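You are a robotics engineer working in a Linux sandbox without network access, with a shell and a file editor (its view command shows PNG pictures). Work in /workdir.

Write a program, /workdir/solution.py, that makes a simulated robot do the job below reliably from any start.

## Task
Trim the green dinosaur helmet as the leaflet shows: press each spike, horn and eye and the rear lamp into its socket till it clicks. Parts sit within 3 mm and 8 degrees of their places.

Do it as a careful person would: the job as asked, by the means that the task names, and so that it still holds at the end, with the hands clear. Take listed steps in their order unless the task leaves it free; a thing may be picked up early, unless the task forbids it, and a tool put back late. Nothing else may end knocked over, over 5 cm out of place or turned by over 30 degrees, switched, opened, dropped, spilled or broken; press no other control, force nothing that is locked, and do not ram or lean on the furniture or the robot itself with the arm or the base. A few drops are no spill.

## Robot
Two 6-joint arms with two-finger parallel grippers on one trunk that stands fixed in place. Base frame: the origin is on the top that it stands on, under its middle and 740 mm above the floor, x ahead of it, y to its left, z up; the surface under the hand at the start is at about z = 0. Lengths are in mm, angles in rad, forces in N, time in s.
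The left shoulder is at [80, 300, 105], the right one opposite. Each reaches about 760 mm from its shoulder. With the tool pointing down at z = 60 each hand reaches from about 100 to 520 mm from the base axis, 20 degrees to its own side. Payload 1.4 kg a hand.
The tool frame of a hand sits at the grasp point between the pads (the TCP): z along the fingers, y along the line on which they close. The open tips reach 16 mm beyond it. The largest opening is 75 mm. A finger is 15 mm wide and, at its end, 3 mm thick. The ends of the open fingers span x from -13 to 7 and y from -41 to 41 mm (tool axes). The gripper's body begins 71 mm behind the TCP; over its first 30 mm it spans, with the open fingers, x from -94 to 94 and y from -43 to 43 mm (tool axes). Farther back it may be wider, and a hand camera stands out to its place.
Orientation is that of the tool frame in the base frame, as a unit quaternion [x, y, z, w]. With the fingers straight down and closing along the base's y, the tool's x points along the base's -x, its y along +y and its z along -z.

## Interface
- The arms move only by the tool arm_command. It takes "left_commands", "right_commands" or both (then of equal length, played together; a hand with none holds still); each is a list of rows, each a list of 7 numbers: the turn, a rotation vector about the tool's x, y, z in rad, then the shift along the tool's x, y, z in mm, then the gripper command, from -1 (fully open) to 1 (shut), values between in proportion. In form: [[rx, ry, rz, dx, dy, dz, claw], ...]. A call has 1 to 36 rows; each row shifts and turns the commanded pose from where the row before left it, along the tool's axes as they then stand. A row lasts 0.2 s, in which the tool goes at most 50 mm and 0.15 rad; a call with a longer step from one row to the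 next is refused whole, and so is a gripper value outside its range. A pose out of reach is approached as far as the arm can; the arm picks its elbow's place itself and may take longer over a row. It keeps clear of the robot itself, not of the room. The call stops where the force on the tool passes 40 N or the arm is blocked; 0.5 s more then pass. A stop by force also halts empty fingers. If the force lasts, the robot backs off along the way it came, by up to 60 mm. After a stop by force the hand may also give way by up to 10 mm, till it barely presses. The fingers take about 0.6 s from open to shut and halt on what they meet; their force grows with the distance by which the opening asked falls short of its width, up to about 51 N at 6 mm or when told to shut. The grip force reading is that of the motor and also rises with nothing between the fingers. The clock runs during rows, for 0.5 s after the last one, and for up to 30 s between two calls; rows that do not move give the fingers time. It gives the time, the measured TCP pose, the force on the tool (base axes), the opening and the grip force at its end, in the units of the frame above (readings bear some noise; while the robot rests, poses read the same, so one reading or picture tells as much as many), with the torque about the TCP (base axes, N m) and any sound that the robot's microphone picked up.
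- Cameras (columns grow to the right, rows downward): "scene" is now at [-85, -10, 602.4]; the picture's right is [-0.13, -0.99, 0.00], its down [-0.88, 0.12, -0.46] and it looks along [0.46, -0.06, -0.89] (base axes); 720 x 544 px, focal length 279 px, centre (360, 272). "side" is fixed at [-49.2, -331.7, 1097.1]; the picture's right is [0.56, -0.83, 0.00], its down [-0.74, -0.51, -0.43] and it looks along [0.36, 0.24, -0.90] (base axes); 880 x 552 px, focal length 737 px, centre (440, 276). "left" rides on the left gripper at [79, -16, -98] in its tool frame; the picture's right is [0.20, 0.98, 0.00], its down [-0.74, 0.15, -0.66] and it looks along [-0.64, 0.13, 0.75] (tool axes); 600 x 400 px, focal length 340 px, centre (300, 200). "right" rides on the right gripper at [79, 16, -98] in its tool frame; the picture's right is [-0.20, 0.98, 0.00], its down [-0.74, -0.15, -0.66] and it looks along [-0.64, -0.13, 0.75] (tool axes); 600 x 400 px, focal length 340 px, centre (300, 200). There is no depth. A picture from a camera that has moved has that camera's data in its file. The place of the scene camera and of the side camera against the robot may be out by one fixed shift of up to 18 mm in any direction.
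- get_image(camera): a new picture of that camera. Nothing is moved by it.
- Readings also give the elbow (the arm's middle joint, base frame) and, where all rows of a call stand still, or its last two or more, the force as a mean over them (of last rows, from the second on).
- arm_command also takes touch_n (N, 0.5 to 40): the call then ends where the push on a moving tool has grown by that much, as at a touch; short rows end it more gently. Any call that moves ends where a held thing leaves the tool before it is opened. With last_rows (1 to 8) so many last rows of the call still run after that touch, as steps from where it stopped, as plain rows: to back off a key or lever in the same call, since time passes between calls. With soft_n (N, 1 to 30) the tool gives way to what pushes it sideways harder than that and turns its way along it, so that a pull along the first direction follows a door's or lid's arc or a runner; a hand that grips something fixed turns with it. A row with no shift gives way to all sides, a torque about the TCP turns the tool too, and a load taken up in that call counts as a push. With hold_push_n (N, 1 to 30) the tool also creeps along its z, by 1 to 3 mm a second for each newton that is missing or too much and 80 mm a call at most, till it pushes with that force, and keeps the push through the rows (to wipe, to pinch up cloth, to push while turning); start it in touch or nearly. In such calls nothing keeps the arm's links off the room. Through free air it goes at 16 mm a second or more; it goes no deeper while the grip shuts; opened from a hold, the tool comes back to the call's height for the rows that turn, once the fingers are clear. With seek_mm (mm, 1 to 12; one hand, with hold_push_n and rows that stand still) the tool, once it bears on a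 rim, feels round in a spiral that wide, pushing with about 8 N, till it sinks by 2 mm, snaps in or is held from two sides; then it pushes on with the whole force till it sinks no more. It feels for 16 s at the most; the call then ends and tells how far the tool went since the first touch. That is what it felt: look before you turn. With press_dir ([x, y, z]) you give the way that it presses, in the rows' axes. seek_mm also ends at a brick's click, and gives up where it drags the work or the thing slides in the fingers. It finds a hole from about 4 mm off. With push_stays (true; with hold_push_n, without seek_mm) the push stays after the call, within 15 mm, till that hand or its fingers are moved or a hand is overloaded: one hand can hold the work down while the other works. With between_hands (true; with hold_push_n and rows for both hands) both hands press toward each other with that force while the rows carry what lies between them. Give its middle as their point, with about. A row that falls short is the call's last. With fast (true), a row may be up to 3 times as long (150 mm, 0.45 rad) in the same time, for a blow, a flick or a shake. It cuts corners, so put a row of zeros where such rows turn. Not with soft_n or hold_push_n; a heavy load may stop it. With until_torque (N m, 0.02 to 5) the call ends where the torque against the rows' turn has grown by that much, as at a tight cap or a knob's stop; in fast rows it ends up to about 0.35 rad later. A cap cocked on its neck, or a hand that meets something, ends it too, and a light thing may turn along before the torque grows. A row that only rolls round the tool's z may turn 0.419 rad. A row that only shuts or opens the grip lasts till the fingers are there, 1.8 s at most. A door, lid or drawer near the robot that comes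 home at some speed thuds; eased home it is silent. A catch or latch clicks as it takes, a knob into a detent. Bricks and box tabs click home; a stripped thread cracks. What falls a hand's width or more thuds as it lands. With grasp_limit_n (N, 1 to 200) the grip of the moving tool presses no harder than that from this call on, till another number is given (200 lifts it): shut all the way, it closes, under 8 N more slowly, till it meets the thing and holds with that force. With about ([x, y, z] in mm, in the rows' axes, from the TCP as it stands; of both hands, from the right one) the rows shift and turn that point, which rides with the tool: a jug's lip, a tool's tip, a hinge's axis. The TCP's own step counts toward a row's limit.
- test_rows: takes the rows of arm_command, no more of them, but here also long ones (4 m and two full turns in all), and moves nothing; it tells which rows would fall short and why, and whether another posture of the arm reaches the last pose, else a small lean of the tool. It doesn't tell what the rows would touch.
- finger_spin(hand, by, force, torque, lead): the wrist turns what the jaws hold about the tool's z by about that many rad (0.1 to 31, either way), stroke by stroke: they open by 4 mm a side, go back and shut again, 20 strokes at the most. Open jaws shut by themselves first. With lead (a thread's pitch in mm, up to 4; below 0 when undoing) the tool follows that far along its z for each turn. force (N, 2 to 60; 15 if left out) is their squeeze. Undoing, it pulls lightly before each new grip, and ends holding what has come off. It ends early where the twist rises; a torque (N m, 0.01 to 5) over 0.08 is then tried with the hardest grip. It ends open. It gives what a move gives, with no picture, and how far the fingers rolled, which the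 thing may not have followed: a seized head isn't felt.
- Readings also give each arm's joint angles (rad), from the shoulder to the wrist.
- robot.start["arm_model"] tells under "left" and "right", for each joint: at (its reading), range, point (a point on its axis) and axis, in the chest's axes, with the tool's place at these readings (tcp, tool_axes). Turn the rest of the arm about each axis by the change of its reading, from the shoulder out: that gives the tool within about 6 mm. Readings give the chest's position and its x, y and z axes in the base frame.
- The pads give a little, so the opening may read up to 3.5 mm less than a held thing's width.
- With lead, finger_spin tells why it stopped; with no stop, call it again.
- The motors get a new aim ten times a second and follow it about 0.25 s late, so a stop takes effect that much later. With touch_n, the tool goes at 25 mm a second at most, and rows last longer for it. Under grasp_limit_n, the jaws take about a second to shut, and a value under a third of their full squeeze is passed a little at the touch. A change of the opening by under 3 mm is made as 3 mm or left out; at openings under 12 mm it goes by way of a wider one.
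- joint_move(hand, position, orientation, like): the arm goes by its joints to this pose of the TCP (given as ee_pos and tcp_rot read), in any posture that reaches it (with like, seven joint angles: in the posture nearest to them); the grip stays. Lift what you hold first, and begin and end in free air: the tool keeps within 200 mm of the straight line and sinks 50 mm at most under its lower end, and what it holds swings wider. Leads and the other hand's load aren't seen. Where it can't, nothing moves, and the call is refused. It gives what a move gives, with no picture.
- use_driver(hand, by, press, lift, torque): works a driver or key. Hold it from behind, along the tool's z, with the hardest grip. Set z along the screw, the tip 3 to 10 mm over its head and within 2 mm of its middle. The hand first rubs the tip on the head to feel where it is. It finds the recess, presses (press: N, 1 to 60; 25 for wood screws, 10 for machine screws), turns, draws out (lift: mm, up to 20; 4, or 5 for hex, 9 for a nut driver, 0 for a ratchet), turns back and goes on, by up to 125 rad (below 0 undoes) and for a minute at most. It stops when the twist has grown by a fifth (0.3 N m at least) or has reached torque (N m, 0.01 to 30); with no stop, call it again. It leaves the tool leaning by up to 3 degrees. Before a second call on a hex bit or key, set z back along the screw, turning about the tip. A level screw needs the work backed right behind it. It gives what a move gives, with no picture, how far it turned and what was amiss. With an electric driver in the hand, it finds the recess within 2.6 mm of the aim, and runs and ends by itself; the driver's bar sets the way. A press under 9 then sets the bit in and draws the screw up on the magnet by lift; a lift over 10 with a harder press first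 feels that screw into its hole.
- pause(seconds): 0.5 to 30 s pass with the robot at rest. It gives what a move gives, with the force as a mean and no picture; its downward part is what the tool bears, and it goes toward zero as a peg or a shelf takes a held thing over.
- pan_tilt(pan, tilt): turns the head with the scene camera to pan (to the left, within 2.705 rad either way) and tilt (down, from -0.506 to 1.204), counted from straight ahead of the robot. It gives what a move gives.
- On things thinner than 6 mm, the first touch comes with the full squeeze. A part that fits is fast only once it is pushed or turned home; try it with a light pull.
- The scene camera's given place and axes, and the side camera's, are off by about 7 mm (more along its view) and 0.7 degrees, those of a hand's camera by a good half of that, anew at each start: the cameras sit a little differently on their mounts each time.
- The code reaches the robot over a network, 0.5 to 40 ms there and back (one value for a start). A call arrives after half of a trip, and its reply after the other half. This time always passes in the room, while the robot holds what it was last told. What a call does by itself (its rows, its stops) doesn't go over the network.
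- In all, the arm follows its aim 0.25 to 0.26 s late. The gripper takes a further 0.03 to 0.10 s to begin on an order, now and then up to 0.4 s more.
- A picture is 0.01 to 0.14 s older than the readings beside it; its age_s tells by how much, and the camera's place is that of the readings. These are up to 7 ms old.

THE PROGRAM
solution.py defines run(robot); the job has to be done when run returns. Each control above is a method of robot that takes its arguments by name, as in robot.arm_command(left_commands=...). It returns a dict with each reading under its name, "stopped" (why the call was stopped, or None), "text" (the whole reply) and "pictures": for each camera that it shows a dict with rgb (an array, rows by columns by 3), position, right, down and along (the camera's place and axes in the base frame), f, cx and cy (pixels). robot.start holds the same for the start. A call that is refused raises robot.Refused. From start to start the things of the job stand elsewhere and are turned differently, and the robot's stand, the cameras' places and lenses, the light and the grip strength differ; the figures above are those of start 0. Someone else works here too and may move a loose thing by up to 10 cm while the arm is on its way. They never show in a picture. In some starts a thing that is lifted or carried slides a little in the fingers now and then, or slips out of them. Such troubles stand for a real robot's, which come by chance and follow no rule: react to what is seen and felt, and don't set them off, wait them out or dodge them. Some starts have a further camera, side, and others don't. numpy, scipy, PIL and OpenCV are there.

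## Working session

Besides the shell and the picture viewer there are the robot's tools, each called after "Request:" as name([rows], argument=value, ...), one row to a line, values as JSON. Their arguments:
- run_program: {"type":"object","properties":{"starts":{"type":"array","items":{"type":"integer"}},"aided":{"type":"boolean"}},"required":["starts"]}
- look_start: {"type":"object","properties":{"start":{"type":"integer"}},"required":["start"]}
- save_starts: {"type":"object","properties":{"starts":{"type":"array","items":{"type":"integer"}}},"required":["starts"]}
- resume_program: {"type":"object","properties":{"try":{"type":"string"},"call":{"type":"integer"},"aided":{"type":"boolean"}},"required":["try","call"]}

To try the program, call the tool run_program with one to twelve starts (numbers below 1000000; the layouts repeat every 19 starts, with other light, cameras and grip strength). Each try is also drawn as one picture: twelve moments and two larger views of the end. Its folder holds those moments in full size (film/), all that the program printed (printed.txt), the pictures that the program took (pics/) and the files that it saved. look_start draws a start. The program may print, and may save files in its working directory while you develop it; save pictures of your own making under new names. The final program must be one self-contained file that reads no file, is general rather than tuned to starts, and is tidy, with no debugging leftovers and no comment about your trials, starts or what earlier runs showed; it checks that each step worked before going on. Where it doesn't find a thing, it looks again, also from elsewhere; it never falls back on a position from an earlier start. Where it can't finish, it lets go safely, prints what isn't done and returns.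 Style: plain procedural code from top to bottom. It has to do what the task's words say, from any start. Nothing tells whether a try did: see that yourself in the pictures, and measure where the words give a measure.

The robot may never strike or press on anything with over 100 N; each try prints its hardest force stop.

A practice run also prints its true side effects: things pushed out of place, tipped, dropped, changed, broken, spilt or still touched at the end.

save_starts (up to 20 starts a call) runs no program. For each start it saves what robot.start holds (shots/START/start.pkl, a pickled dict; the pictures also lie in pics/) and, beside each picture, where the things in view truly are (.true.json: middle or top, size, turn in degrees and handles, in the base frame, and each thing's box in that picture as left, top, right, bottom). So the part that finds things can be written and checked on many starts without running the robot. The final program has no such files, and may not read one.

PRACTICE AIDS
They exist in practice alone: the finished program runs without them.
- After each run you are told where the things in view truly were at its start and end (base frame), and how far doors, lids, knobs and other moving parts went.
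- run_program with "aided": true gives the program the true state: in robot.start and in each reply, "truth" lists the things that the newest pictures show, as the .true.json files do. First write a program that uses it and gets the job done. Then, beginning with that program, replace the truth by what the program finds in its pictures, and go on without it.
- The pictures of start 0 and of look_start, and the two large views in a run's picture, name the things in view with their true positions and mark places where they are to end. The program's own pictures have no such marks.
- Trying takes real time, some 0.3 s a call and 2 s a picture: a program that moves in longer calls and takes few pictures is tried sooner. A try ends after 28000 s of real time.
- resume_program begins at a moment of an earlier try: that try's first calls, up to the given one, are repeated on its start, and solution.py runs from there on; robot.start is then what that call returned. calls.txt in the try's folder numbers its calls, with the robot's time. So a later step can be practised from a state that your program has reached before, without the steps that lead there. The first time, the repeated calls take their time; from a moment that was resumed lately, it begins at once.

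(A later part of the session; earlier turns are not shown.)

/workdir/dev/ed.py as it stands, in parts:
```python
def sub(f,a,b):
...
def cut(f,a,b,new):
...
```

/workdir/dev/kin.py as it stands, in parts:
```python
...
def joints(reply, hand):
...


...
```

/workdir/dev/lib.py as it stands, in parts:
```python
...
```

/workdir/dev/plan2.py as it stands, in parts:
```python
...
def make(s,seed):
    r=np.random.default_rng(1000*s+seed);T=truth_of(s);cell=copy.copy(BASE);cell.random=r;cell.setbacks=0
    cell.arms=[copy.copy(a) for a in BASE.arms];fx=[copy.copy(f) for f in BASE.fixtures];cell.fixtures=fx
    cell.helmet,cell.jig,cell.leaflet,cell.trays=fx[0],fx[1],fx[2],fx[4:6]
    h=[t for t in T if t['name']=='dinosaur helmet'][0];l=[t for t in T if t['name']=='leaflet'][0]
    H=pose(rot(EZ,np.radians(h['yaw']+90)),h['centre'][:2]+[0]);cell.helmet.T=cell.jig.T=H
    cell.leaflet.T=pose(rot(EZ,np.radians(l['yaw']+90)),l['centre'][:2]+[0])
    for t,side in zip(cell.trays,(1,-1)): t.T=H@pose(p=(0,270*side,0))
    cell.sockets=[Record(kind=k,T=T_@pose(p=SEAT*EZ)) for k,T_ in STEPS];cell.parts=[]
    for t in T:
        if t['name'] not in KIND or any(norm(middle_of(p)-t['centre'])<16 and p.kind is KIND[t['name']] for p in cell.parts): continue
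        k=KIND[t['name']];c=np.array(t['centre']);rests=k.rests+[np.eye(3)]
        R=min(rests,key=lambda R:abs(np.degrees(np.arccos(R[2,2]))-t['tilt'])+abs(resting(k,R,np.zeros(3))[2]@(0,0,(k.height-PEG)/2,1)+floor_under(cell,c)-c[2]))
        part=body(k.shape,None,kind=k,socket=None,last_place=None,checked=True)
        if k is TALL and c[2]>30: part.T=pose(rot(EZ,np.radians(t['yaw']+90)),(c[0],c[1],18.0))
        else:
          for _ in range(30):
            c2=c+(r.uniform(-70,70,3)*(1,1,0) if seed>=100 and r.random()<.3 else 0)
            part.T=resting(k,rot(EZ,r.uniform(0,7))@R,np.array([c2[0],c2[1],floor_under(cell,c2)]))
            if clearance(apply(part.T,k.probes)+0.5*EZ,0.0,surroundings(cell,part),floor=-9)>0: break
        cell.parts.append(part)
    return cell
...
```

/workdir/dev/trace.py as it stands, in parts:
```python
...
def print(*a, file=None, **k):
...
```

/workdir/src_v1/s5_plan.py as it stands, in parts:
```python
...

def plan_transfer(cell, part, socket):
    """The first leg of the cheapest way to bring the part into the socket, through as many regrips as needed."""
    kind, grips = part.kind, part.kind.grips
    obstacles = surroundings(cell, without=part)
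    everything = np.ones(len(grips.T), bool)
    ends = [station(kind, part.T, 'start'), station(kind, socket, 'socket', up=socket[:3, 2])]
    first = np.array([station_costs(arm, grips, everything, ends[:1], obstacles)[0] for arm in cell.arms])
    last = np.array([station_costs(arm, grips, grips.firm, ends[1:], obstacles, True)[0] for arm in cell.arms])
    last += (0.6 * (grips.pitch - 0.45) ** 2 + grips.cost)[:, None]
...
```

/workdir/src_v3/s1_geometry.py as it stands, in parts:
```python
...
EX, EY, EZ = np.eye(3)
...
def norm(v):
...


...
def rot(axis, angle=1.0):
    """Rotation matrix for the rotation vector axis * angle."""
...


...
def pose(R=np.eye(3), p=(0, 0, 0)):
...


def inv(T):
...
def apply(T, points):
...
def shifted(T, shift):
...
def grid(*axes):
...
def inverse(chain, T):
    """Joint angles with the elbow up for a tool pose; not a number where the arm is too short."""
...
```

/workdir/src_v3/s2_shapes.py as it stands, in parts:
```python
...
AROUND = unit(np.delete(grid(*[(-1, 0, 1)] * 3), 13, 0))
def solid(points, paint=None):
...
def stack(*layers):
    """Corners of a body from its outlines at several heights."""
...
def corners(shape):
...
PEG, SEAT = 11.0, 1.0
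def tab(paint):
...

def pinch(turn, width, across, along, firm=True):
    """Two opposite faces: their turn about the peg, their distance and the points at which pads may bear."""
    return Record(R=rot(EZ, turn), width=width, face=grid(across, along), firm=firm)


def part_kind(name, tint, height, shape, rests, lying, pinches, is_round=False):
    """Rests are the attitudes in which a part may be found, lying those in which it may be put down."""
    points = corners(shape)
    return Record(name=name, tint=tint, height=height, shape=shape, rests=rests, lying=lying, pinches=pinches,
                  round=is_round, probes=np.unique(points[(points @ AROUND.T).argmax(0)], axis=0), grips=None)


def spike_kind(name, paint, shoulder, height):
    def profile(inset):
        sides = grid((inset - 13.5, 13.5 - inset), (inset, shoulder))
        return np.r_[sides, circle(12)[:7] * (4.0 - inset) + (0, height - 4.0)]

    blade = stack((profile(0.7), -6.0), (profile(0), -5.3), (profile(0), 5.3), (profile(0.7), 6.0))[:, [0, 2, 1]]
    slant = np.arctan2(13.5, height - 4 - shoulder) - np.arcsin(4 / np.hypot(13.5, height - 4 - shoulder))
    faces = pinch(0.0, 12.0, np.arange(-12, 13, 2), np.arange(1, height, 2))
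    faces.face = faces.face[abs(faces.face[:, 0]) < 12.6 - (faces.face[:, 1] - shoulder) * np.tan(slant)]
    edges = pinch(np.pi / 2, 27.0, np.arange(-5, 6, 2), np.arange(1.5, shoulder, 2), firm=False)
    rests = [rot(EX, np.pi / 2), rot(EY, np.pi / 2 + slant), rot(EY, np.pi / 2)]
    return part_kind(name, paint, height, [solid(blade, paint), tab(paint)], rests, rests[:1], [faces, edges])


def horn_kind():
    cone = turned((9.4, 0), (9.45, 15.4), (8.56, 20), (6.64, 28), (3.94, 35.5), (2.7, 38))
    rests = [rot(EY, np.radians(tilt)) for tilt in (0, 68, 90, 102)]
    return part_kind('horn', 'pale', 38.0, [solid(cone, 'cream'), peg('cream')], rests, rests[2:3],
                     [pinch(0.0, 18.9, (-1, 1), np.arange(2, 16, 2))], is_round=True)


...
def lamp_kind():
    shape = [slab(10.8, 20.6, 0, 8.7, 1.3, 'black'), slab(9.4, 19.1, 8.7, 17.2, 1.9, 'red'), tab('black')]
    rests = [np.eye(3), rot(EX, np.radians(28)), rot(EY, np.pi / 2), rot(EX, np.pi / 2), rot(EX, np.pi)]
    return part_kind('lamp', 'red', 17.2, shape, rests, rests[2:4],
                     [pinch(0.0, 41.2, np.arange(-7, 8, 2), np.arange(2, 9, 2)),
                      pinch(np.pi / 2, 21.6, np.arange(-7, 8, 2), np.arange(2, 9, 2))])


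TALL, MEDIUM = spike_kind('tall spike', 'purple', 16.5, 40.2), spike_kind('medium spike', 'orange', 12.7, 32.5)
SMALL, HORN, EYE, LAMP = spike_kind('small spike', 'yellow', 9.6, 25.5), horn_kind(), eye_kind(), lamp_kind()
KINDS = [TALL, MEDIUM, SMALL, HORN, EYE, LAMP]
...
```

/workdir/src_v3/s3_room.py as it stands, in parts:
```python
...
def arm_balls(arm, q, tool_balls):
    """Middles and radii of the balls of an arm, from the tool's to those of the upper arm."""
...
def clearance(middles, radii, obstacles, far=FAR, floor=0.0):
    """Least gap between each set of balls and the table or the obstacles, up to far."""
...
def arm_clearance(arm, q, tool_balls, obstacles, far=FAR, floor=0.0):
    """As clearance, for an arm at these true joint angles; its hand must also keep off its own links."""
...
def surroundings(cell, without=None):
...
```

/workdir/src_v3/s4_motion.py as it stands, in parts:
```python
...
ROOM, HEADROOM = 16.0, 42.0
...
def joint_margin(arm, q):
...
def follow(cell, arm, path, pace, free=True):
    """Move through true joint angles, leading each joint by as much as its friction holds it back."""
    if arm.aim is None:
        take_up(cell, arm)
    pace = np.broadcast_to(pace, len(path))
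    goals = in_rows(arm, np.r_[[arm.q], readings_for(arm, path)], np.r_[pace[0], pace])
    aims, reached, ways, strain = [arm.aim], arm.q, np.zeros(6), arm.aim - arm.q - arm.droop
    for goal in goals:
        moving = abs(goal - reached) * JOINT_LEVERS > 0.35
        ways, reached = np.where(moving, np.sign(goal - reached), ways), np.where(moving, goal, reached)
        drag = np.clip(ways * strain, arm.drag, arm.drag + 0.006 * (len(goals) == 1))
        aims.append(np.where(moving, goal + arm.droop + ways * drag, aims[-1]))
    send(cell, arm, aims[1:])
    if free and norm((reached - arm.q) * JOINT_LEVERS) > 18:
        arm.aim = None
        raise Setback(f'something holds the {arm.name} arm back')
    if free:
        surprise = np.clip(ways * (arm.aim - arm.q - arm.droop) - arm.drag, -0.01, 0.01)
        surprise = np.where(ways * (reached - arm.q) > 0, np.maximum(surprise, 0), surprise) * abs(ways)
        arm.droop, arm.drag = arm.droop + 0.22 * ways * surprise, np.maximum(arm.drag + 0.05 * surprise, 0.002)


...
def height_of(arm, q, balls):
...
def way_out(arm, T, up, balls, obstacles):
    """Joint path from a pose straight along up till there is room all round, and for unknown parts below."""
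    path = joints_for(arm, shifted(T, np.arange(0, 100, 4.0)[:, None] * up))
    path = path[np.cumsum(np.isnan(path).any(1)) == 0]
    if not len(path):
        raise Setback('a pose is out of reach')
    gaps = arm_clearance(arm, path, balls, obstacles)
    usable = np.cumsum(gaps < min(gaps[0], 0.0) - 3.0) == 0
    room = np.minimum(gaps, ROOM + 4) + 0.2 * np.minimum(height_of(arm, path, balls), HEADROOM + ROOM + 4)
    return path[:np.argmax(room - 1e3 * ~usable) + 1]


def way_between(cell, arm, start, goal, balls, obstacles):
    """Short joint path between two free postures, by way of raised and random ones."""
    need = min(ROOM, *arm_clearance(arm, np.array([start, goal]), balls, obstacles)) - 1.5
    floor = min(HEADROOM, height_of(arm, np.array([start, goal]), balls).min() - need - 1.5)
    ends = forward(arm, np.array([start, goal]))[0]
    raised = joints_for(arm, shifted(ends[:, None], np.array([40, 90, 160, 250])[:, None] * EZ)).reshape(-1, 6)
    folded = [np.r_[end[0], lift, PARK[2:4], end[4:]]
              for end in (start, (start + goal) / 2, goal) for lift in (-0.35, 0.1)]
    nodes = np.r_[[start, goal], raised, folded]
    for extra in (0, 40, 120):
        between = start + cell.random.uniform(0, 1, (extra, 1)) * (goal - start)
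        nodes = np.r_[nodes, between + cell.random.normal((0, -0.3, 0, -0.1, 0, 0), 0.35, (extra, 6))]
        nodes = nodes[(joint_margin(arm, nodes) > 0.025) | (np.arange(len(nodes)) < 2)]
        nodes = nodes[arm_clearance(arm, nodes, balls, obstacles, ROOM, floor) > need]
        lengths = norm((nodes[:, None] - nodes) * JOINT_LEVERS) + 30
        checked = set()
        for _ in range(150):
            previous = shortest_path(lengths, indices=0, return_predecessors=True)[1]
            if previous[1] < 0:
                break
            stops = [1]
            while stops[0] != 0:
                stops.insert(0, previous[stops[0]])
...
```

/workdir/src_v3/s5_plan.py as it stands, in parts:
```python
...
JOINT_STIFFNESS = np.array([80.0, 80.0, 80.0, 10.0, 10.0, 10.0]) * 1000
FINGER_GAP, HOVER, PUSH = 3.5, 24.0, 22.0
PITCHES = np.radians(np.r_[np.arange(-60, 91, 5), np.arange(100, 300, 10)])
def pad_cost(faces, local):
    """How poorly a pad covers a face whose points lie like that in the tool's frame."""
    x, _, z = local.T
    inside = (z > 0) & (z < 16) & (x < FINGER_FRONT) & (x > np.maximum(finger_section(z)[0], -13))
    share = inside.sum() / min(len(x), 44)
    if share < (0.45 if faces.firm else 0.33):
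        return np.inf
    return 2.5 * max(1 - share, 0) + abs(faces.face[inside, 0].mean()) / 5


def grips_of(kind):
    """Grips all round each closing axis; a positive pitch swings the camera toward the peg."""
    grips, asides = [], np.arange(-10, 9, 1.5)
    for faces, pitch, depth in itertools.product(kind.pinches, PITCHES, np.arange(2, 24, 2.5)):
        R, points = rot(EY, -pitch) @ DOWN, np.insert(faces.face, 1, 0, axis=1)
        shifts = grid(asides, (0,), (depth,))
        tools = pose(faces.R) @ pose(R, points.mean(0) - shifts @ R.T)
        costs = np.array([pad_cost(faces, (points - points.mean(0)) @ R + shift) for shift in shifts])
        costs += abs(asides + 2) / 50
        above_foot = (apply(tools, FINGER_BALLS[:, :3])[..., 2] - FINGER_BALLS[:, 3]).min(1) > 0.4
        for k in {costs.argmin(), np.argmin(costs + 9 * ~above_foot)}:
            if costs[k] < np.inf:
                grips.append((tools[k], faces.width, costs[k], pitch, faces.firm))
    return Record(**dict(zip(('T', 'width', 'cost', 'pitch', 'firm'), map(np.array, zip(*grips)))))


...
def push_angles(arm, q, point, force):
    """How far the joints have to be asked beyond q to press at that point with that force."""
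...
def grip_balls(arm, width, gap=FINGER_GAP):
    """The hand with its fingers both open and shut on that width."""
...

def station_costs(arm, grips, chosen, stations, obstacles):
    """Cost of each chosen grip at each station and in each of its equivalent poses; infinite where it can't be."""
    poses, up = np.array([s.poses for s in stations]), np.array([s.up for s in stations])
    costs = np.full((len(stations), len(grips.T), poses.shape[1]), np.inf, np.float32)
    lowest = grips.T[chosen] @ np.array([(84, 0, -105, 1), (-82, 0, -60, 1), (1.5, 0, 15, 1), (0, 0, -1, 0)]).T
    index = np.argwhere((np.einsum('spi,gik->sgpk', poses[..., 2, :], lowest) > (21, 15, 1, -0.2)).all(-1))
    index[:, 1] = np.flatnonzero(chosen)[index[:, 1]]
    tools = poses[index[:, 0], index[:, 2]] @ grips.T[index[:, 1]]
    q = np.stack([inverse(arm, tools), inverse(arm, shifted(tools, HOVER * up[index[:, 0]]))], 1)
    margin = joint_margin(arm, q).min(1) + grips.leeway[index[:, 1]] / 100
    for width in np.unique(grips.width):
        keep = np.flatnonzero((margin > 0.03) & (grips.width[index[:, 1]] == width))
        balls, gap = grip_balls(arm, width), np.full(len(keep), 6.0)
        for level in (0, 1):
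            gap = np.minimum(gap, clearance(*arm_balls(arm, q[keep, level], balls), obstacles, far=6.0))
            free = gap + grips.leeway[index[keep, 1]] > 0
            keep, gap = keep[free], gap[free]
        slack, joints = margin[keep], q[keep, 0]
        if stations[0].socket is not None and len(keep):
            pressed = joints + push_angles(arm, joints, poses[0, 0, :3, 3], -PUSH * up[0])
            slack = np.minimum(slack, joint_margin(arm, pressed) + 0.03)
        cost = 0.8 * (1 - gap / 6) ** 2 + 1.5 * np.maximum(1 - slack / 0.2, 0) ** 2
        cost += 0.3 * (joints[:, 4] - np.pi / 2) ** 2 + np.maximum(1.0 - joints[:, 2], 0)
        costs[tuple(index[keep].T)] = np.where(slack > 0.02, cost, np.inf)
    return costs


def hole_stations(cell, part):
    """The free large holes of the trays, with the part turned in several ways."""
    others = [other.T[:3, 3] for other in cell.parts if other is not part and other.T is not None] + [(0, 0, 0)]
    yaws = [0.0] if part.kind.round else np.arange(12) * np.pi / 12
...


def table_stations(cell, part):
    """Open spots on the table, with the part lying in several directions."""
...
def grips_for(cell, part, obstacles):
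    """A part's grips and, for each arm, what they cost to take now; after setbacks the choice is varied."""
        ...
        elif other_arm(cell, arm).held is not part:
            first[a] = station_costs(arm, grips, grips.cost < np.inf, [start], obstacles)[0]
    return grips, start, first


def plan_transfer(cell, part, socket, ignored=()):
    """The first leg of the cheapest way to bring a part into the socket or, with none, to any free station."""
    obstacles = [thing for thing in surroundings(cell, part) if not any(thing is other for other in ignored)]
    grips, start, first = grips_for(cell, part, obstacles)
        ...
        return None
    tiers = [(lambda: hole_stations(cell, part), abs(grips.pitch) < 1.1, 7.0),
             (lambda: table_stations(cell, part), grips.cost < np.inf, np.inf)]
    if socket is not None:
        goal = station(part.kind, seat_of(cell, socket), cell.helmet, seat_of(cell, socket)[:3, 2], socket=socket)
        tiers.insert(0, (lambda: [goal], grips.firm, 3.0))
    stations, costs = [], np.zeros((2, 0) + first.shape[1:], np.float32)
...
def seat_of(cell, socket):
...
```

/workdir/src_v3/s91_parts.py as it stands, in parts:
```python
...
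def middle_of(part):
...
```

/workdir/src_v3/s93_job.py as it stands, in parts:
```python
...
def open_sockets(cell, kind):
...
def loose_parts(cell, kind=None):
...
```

```bash
cd /workdir; python - <<'E'
import sys;sys.path.insert(0,'dev')
from ed import *
f='s2_shapes.py'
cut(f,'def pinch(','def part_kind','''FIRM, FAIR, ROUGH = 0, 1, 2


def pinch(turn, width, across, along, grade=FIRM, tilt=0.0, middle=(0, 0, 0)):
    """Two opposite faces: how they are turned about the peg, their distance and the points where pads may bear.

    A firm pinch presses a part home, a fair one sets it into a tray and a rough one only lays it down elsewhere.
    """
    return Record(T=pose(rot(EY, tilt) @ rot(EZ, turn), middle), width=width, face=grid(across, along), grade=grade)


''')
sub(f,'''    points = corners(shape)
    return Record(name=name''','''    points = corners(shape)
    endwise = pinch(np.pi / 2, height + PEG, (-1, 1), (-1, 1), ROUGH, np.pi / 2, (0, 0, (height - PEG) / 2))
    return Record(name=name''')
sub(f,'''rests=rests, lying=lying, pinches=pinches,
                  round=is_round, probes=np.unique(points[(points @ AROUND.T).argmax(0)], axis=0), grips=None)''','''rests=rests, lying=lying, round=is_round,
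                  pinches=pinches + [endwise], probes=np.unique(points[(points @ AROUND.T).argmax(0)], axis=0),
                  grips=None)''')
cut(f,'    edges = pinch(','def horn_kind','''    pinches = [faces, pinch(np.pi / 2, 27.0, np.arange(-5, 6, 2), np.arange(1.5, shoulder, 2), FAIR)]
    for side in (1, -1):
        normal, corner = np.array([side * np.cos(slant), 0, np.sin(slant)]), -13.2 * side * EX
        width = normal @ ((13.5 * side, 0, shoulder) - corner)
        pinches.append(pinch(np.pi / 2, width, np.arange(-5, 6, 2), (-1, 1, 3), ROUGH, -side * slant,
                             corner + normal * width / 2))
    rests = [rot(EX, np.pi / 2), rot(EY, np.pi / 2 + slant), rot(EY, np.pi / 2)]
    return part_kind(name, paint, height, [solid(blade, paint), tab(paint)], rests, rests[:1], pinches)


''')
cut(f,"    return part_kind('lamp'",'TALL, MEDIUM','''    pinches = [pinch(turn, width - narrower, np.arange(-7, 8, 2), np.arange(low, low + 7, 2), grade)
               for turn, width in ((0.0, 41.2), (np.pi / 2, 21.6))
               for narrower, low, grade in ((0.0, 2, FIRM), (2.0, 9, ROUGH))]
    return part_kind('lamp', 'red', 17.2, shape, rests, rests[2:4], pinches)


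''')
f='s5_plan.py'
sub(f,"(0.45 if faces.firm else 0.33)","(0.45 if faces.grade == FIRM else 0.33)")
sub(f,"abs(faces.face[inside, 0].mean()) / 5","abs(faces.face[inside, 0].mean()) / 5 + 2.0 * (faces.grade == ROUGH)")
sub(f,"pose(faces.R) @","faces.T @")
sub(f,"pitch, faces.firm))","pitch, faces.grade))")
sub(f,"'pitch', 'firm')","'pitch', 'grade')")
sub(f,"costs + 9 * ~above_foot)","costs + 9 * ~above_foot * (faces.grade != ROUGH))")
sub(f,'''    tiers = [(lambda: hole_stations(cell, part), abs(grips.pitch) < 1.1, 7.0),
             (lambda: table_stations(cell, part), grips.cost < np.inf, np.inf)]''','''    tiers = [(lambda: hole_stations(cell, part), (abs(grips.pitch) < 1.1) & (grips.grade != ROUGH), 7.0),
             (lambda: table_stations(cell, part), (first.min((0, 2)) < np.inf) | (grips.grade != ROUGH), np.inf)]''')
sub(f,"grips.firm, 3.0","grips.grade == FIRM, 3.0")
sub(f,'''        cost += 0.3 * (joints[:, 4] - np.pi / 2) ** 2 + np.maximum(1.0 - joints[:, 2], 0)
''','''        elbows = q[keep, :, 2]
        cost += 0.3 * (joints[:, 4] - np.pi / 2) ** 2 + 5 * np.maximum(abs(elbows - 1.72).max(1) - 0.6, 0) ** 2
''')
sub(f,"gap = np.minimum(gap, clearance(*arm_balls(arm, q[keep, level], balls), obstacles, far=6.0))","gap = np.minimum(gap, arm_clearance(arm, q[keep, level], balls, obstacles, far=6.0))")
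sub('/workdir/dev/plan2.py',"np.arccos(R[2,2])","np.arccos(np.clip(R[2,2],-1,1))")
E
cat > dev/plan3.py <<'E'
# only the first grip: how often can a part be taken at all
from plan2 import *
if __name__=='__main__':
  n=tot=0
  for seed in eval(sys.argv[1]):
    for s in range(19):
      cell=make(s,seed);out=[]
      for kind in KINDS:
        for part in loose_parts(cell,kind):
          if kind is TALL: continue
          g,st,first=grips_for(cell,part,surroundings(cell,part));tot+=1
          if first.min()==np.inf: n+=1;out.append(f'{kind.name[:3]}({part.T[0,3]:.0f},{part.T[1,3]:.0f})t{np.degrees(np.arccos(np.clip(part.T[2,2],-1,1))):.0f}')
        for part,socket in zip(loose_parts(cell,kind),open_sockets(cell,kind)): part.T,part.socket=seat_of(cell,socket),socket
      if out: print(f'{s}/{seed}',*out,end=' | ',flush=True)
  print(n,'of',tot)
E
cd dev; export OMP_NUM_THREADS=1; time (python plan3.py "[0,2]" > /tmp/a.txt 2>&1 &  python plan3.py "[1,3]" > /tmp/b.txt 2>&1; wait); cat /tmp/a.txt /tmp/b.txt | cut -c1-900
```

```text
1/0 sma(377,-266)t90 | 6/0 sma(273,-315)t90 | 12/0 sma(416,19)t90 | 13/0 hor(371,-271)t90 | 1/2 sma(390,-263)t90 | 5/2 sma(314,-566)t90 | 6/2 sma(286,-317)t90 | 8/2 sma(283,-267)t90 hor(155,-324)t90 | 12/2 med(453,-327)t90 | 13/2 hor(346,-273)t90 | 11 of 336
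1/1 sma(377,-265)t90 | 8/1 hor(155,-323)t90 | 13/1 hor(347,-275)t90 | 5/3 sma(327,-564)t90 | 7/3 med(459,-418)t90 | 8/3 sma(282,-266)t90 hor(180,-327)t90 | 13/3 hor(345,-272)t90 | 8 of 336
real	1m10.984s
user	2m16.645s
sys	0m1.838s
```

```bash
cd /workdir; cat > dev/plan4.py <<'E'
from plan2 import *
def tight(cell,part):
  obstacles=surroundings(cell,part);grips,start,first=grips_for(cell,part,obstacles);res=[]
  for a,arm in enumerate(cell.arms):
    tools=start.poses[None]@grips.T[:,None];q=inverse(arm,tools);m=joint_margin(arm,q);ok=(m>0.03)&(tools[...,2,2]<0)
    for w in np.unique(grips.width):
      idx=np.argwhere(ok&(grips.width==w)[:,None])
      if not len(idx): continue
      b=grip_balls(arm,w);Q=q[idx[:,0],idx[:,1]];fl=clearance(*arm_balls(arm,Q,b),[]);idx,Q=idx[fl>-1],Q[fl>-1]
      if not len(idx): continue
      c=arm_clearance(arm,Q,b,obstacles,6.0);k=c.argmax();mid,rad=arm_balls(arm,Q[k],b)
      per=np.array([clearance(mid[:,None],rad[:,None],[o],floor=-99) for o in obstacles]);o,bi=np.unravel_index(per.argmin(),per.shape)
      res.append((c[k],f'{arm.name[0]}{w:.0f}p{np.degrees(grips.pitch[idx[k,0]]):.0f} {c[k]:.1f} o{o} z{b[bi,2] if bi<len(b) else -999:.0f}'))
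  return ' | '.join(r[1] for r in sorted(res)[::-1][:4])
if __name__=='__main__':
 for s,seed in eval(sys.argv[1]):
  cell=make(s,seed)
  for kind in KINDS:
    for part in loose_parts(cell,kind):
      if kind is not TALL and grips_for(cell,part,surroundings(cell,part))[2].min()==np.inf:
        print(s,seed,kind.name[:3],np.round(apply(inv(cell.helmet.T),middle_of(part))),'dir',round(np.degrees(np.arctan2(part.T[1,2],part.T[0,2]))),tight(cell,part))
    for part,socket in zip(loose_parts(cell,kind),open_sockets(cell,kind)): part.T,part.socket=seat_of(cell,socket),socket
E
cd dev; python plan4.py "[(1,0),(6,0),(12,0),(13,0),(1,2),(5,2),(6,2),(8,2),(12,2),(13,2),(1,1),(8,1),(13,1),(5,3),(7,3),(8,3)]"
```

```text
1 0 sma [  17. -147.    6.] dir -8 r27p90 -2.6 o5 z4 | r36p85 -3.1 o5 z4 | r27p130 -3.8 o5 z4
6 0 sma [  13. -142.    6.] dir 18 r27p120 -1.1 o5 z-3 | r27p80 -1.1 o5 z4 | r36p80 -3.3 o5 z4 | l36p-50 -50.7 o0 z-114
12 0 sma [ 36. 142.   6.] dir 164 r27p290 -0.5 o4 z4 | l27p290 -0.5 o4 z4 | r27p100 -0.8 o4 z4 | l27p260 -1.9 o1 z10
13 0 hor [ -14. -147.    9.] dir 164 r19p270 -1.4 o5 z10 | r49p-60 -10.6 o14 z10 | l19p-50 -11.8 o0 z-83
1 2 sma [  11. -148.    6.] dir -150 r27p-55 -3.0 o5 z4 | r27p270 -3.8 o0 z-56 | r36p110 -5.0 o5 z4
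5 2 sma [ -47. -391.    6.] dir 29 r27p240 -0.0 o5 z15 | r36p80 -1.6 o5 z15 | r27p230 -2.1 o5 z15
6 2 sma [   7. -141.    6.] dir 149 r27p260 -0.5 o5 z-3 | r27p280 -1.6 o5 z10 | r36p110 -3.7 o0 z-56 | l27p-50 -50.7 o0 z-114
8 2 sma [  22. -143.    6.] dir 27 r27p120 -0.7 o5 z-3 | r27p85 -2.4 o0 z-56 | r36p85 -6.0 o5 z4 | l27p-45 -39.5 o0 z-114
8 2 hor [-100. -199.    9.] dir 18 r19p90 -0.6 o5 z-12 | r49p-50 -1.8 o5 z10 | l49p-55 -12.1 o3 z-56 | l19p90 -35.7 o3 z-105
12 2 med [  89. -195.    6.] dir 65 r29p80 -0.6 o5 z15 | r44p80 -1.0 o5 z15 | r27p65 -4.2 o5 z4
13 2 hor [ -11. -146.    9.] dir 28 r19p90 -3.5 o5 z4 | r49p-60 -6.3 o5 z10 | l49p-50 -30.7 o0 z-105 | l19p270 -37.9 o0 z-105
1 1 sma [  17. -148.    6.] dir -15 r27p75 -1.7 o5 z10 | r27p130 -3.4 o5 z10 | r36p90 -4.6 o5 z4
8 1 hor [-100. -200.    9.] dir 14 r19p90 -0.6 o5 z-12 | r49p-50 -1.8 o5 z10 | l49p-60 -9.7 o3 z-56 | l19p90 -35.7 o3 z-105
13 1 hor [ -11. -146.    9.] dir 38 r19p90 -3.9 o14 z15 | r49p-55 -6.7 o0 z-105 | l49p-50 -16.4 o0 z-56 | l19p90 -54.9 o0 z-83
5 3 sma [ -53. -391.    6.] dir 167 r27p50 -1.3 o5 z15 | r36p90 -4.2 o5 z4 | r27p260 -4.9 o5 z10
7 3 med [  90. -212.    6.] dir -86 r29p85 -2.0 o5 z4 | r27p90 -2.9 o5 z4
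8 3 sma [  22. -143.    6.] dir 15 r27p110 -0.0 o0 z-56 | r27p75 -1.5 o5 z4 | r36p80 -3.3 o5 z4 | l36p-50 -50.7 o0 z-114
8 3 hor [-103. -199.    9.] dir 150 r19p280 1.2 o3 z-105 | r49p-55 -0.9 o5 z10 | l19p-50 -28.6 o3 z-105
```

```bash
cd /workdir; python - <<'E'
import sys;sys.path.insert(0,'dev')
from ed import *
f='s5_plan.py'
cut(f,'def station_costs','def hole_stations','''def station_costs(arm, grips, chosen, stations, obstacles, brush=0.0):
    """Cost of each chosen grip at each station and in each of its equivalent poses; infinite where it can't be.

    At a price, the hand may come that much nearer to the obstacles than its margins allow, and brush them.
    """
    poses, up = np.array([s.poses for s in stations]), np.array([s.up for s in stations])
    costs = np.full((len(stations), len(grips.T), poses.shape[1]), np.inf, np.float32)
    lowest = grips.T[chosen] @ np.array([(84, 0, -105, 1), (-82, 0, -60, 1), (1.5, 0, 15, 1), (0, 0, -1, 0)]).T
    index = np.argwhere((np.einsum('spi,gik->sgpk', poses[..., 2, :], lowest) > (21, 15, 1, -0.2)).all(-1))
    index[:, 1] = np.flatnonzero(chosen)[index[:, 1]]
    tools = poses[index[:, 0], index[:, 2]] @ grips.T[index[:, 1]]
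    q = np.stack([inverse(arm, tools), inverse(arm, shifted(tools, HOVER * up[index[:, 0]]))], 1)
    leeway = grips.leeway[index[:, 1]]
    margin = joint_margin(arm, q).min(1) + leeway / 100
    for width in np.unique(grips.width):
        keep = np.flatnonzero((margin > 0.03) & (grips.width[index[:, 1]] == width))
        balls = grip_balls(arm, width)
        keep = keep[height_of(arm, q[keep, 0], balls) + leeway[keep] > 0]
        gap = np.full(len(keep), 6.0)
        for level in (0, 1):
            gap = np.minimum(gap, arm_clearance(arm, q[keep, level], balls, obstacles, 6.0, -2.0 - brush))
            free = gap + leeway[keep] + brush > 0
            keep, gap = keep[free], gap[free]
        slack, joints = margin[keep], q[keep, 0]
        if stations[0].socket is not None and len(keep):
            pressed = joints + push_angles(arm, joints, poses[0, 0, :3, 3], -PUSH * up[0])
            slack = np.minimum(slack, joint_margin(arm, pressed) + 0.03)
        cost = 0.8 * (1 - gap / 6) ** 2 + 3 * np.maximum(-gap - leeway[keep], 0) + 0.3 * (joints[:, 4] - np.pi / 2) ** 2
        cost += 1.5 * np.maximum(1 - slack / 0.2, 0) ** 2 + 5 * np.maximum(abs(q[keep, :, 2] - 1.72).max(1) - 0.6, 0) ** 2
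        costs[tuple(index[keep].T)] = np.where(slack > 0.02, cost, np.inf)
    return costs


''')
sub(f,"[start], obstacles)[0]","[start], obstacles, BRUSH)[0]")
sub(f,"FINGER_GAP, HOVER, PUSH = 3.5, 24.0, 22.0","FINGER_GAP, BRUSH, HOVER, PUSH = 3.5, 5.0, 24.0, 22.0")
sub(f,"def plan_transfer(cell, part, socket, ignored=()):","def plan_transfer(cell, part, socket):")
sub(f,"obstacles = [thing for thing in surroundings(cell, part) if not any(thing is other for other in ignored)]","obstacles = surroundings(cell, part)")
f='s4_motion.py'
cut(f,"    for extra in (0, 40, 120):","        lengths = norm((nodes","""    for extra, need in ((0, need), (40, need), (60, 0.6 * need), (80, min(need, 3.0))):
        between = start + np.clip(cell.random.uniform(-0.3, 1.3, (extra, 1)), 0, 1) * (goal - start)
        nodes = np.r_[nodes, between + cell.random.normal((0, -0.2, 0, -0.1, 0, 0), 0.3, (extra, 6))]
        nodes = nodes[(joint_margin(arm, nodes) > 0.025) | (np.arange(len(nodes)) < 2)]
        nodes = nodes[(arm_clearance(arm, nodes, balls, obstacles, ROOM, floor) > need) | (np.arange(len(nodes)) < 2)]
""")
sub(f,"(60, 0.6 * need)","(60, min(need, 9.0))")
sub(f,"path = path[np.cumsum(np.isnan(path).any(1)) == 0]","path = path[np.cumsum(~(path[:, 2] > min(path[0, 2] - 0.01, 0.6))) == 0]")
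sub(f,"        surprise = np.clip(ways * (arm.aim - arm.q - arm.droop) - arm.drag, -0.01, 0.01)\n        surprise = np.where(ways * (reached - arm.q) > 0, np.maximum(surprise, 0), surprise) * abs(ways)\n","        surprise = np.clip(ways * (arm.aim - arm.q - arm.droop) - arm.drag, -0.01, 0.01) * abs(ways)\n        surprise = np.where(ways * (reached - arm.q) > 0, np.maximum(surprise, 0), surprise)\n")
E
cd dev; export OMP_NUM_THREADS=1; time (python plan3.py "[0,2,100,102]" > /tmp/a.txt 2>&1 &  python plan3.py "[1,3,101,103]" > /tmp/b.txt 2>&1; wait); cat /tmp/a.txt /tmp/b.txt | cut -c1-900
```

```text
0 of 672
6/103 sma(299,-304)t90 | 1 of 672
real	1m59.032s
user	3m51.696s
sys	0m1.851s
```

```bash
cd /workdir; grep -n "viewpoint(" src/*.py | cut -c1-170; grep -n "def lever" -A6 src/s1_geometry.py; grep -n "def spread" -A4 src/s1_geometry.py; grep -n "def frame" -A7 src/s1_geometry.py; sed -n 95,130p src/s90_fixtures.py; sed -n 173,197p src/s90_fixtures.py
```

```text
src/s6_views.py:33:def viewpoint(cell, arm, target, direction, distance, room=25.0, subject=None, roll=None):
src/s90_fixtures.py:185:            goal = viewpoint(cell, arm, target, direction, distance, 60 if stop < 2 else 35, cell.helmet, roll)[0]
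src/s91_parts.py:141:        goal, cost = viewpoint(cell, arm, target, direction, distance, 18.0 if distance < 250 else 60.0)
89:def lever(offset):
90-    """Matrix that gives a rigid step as it is felt at a point that far away."""
91-    return np.block([[np.eye(3), np.zeros((3, 3))], [-skew(offset), np.eye(3)]])
92-
93-
94-def spread(turn, shift):
95-    """Covariance of a step from its standard deviations."""
94:def spread(turn, shift):
95-    """Covariance of a step from its standard deviations."""
96-    return np.diag(np.r_[np.broadcast_to(turn, 3), np.broadcast_to(shift, 3)] ** 2.0)
97-
98-
67:def frame(origin, z, x=EX):
68-    """Pose with its z axis along z and its x axis as near to x as can be."""
69-    z = unit(z)
70-    y = unit(np.cross(z, x))
71-    return pose(np.stack(np.broadcast_arrays(np.cross(y, z), y, z), -1), origin)
72-
73-
74-def shifted(T, shift):

def refit_leaflet(cell, views):
    leaflet = cell.leaflet
    for view in sorted(views, key=lambda view: -len(outline(view, leaflet, leaflet.T, 10.0)[0]))[:5]:
        found = fit(view, leaflet, cell.random, 600)
        if found.score > 0.5 and found.count > 80:
            adopt(view, leaflet, found, camera=False)


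def find_holes(cell, tray, views):
    """Measure the dark spots of a tray; the large ones, and those in which a spike stands, take a spike's tab."""
    square, large, marks = grid(np.arange(-12, 13), np.arange(-12, 13), (0,)), [], []
    for hole in TRAY_HOLES:
        points = apply(tray.T, hole + square)
        shades = [sample(view.rgb, project(view, points))[:, 2] for view in views
                  if norm(points[0] - view.C[:3, 3]) < 520 and not covered(view, points[::52] + EZ).any()]
        area = np.median([(shade < 0.62 * np.median(shade)).sum() for shade in shades]) if shades else 0
        taken = any(norm(part.T[:3, 3] - points.mean(0)) < 6 for part in cell.parts
                    if part.T is not None and not part.kind.round)
        if taken or 72 < area < 170:
            large.append(hole)
        if taken or 20 < area < 170:
            marks.append(mark(turned((6.0 if taken or area > 72 else 4.0, 0)) + hole, EZ, 'hole'))
    tray.holes, tray.shape = large, TRAY + marks


def raise_arms(cell):
    """Lift both hands straight up and draw them back, out of the way and out of the head's sight."""
    for arm in cell.arms:
        rise = joints_for(arm, shifted(tool_pose(arm), np.arange(10, 120, 10)[:, None] * EZ))
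        rise = np.r_[[true_joints(arm)], rise[~np.isnan(rise).any(1)]]
        follow(cell, arm, np.r_[rise, joint_line(rise[-1], PARK)], 35.0)


# ---------------------------------------------------------------- looking with a hand

def study_cell(cell):
    """Look at the helmet from many postures and over the table; gives the shots."""
    shots, layer = [], body([solid(box((-50, -800, 0), (750, 550, 58)))], np.eye(4))
    for arm in cell.arms:
        side, middle = arm.side, cell.helmet.T[:3, 3]
        tour = [(middle + 70 * EZ, (x, y * side, z), distance, roll) for x, y, z, distance, roll in [
            (-0.5, 0.5, 1, 360, 0), (-1, 0.1, 0.9, 330, 1.2), (-0.6, 1, 0.7, 330, -1.2), (-0.1, 1, 0.45, 420, 0),
            (0.2, 1, 0.9, 330, 1.2), (0, 0.1, 1, 300, -1.2), (-0.6, -0.3, 1, 330, 0)]]
        tour += [(middle + (x, y * side, 60), (-0.1, 0, 1), 330, None)
                 for x, y in ((150, 170), (-120, 150), (-100, 400), (130, 400))]
        for stop, (target, direction, distance, roll) in enumerate(tour):
            cell.fixtures.append(layer)
            goal = viewpoint(cell, arm, target, direction, distance, 60 if stop < 2 else 35, cell.helmet, roll)[0]
            try:
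                if goal is not None:
                    travel(cell, arm, goal, opening=75.0 if stop < 3 else 11.0)
            except Setback:
                goal = None
            cell.fixtures.pop()
            if goal is not None:
                shots.append(take_shot(cell, arm))
                learn_from(cell, shots[-1])
        park(cell, arm)
    calibrate(cell, 4)
    return shots
```

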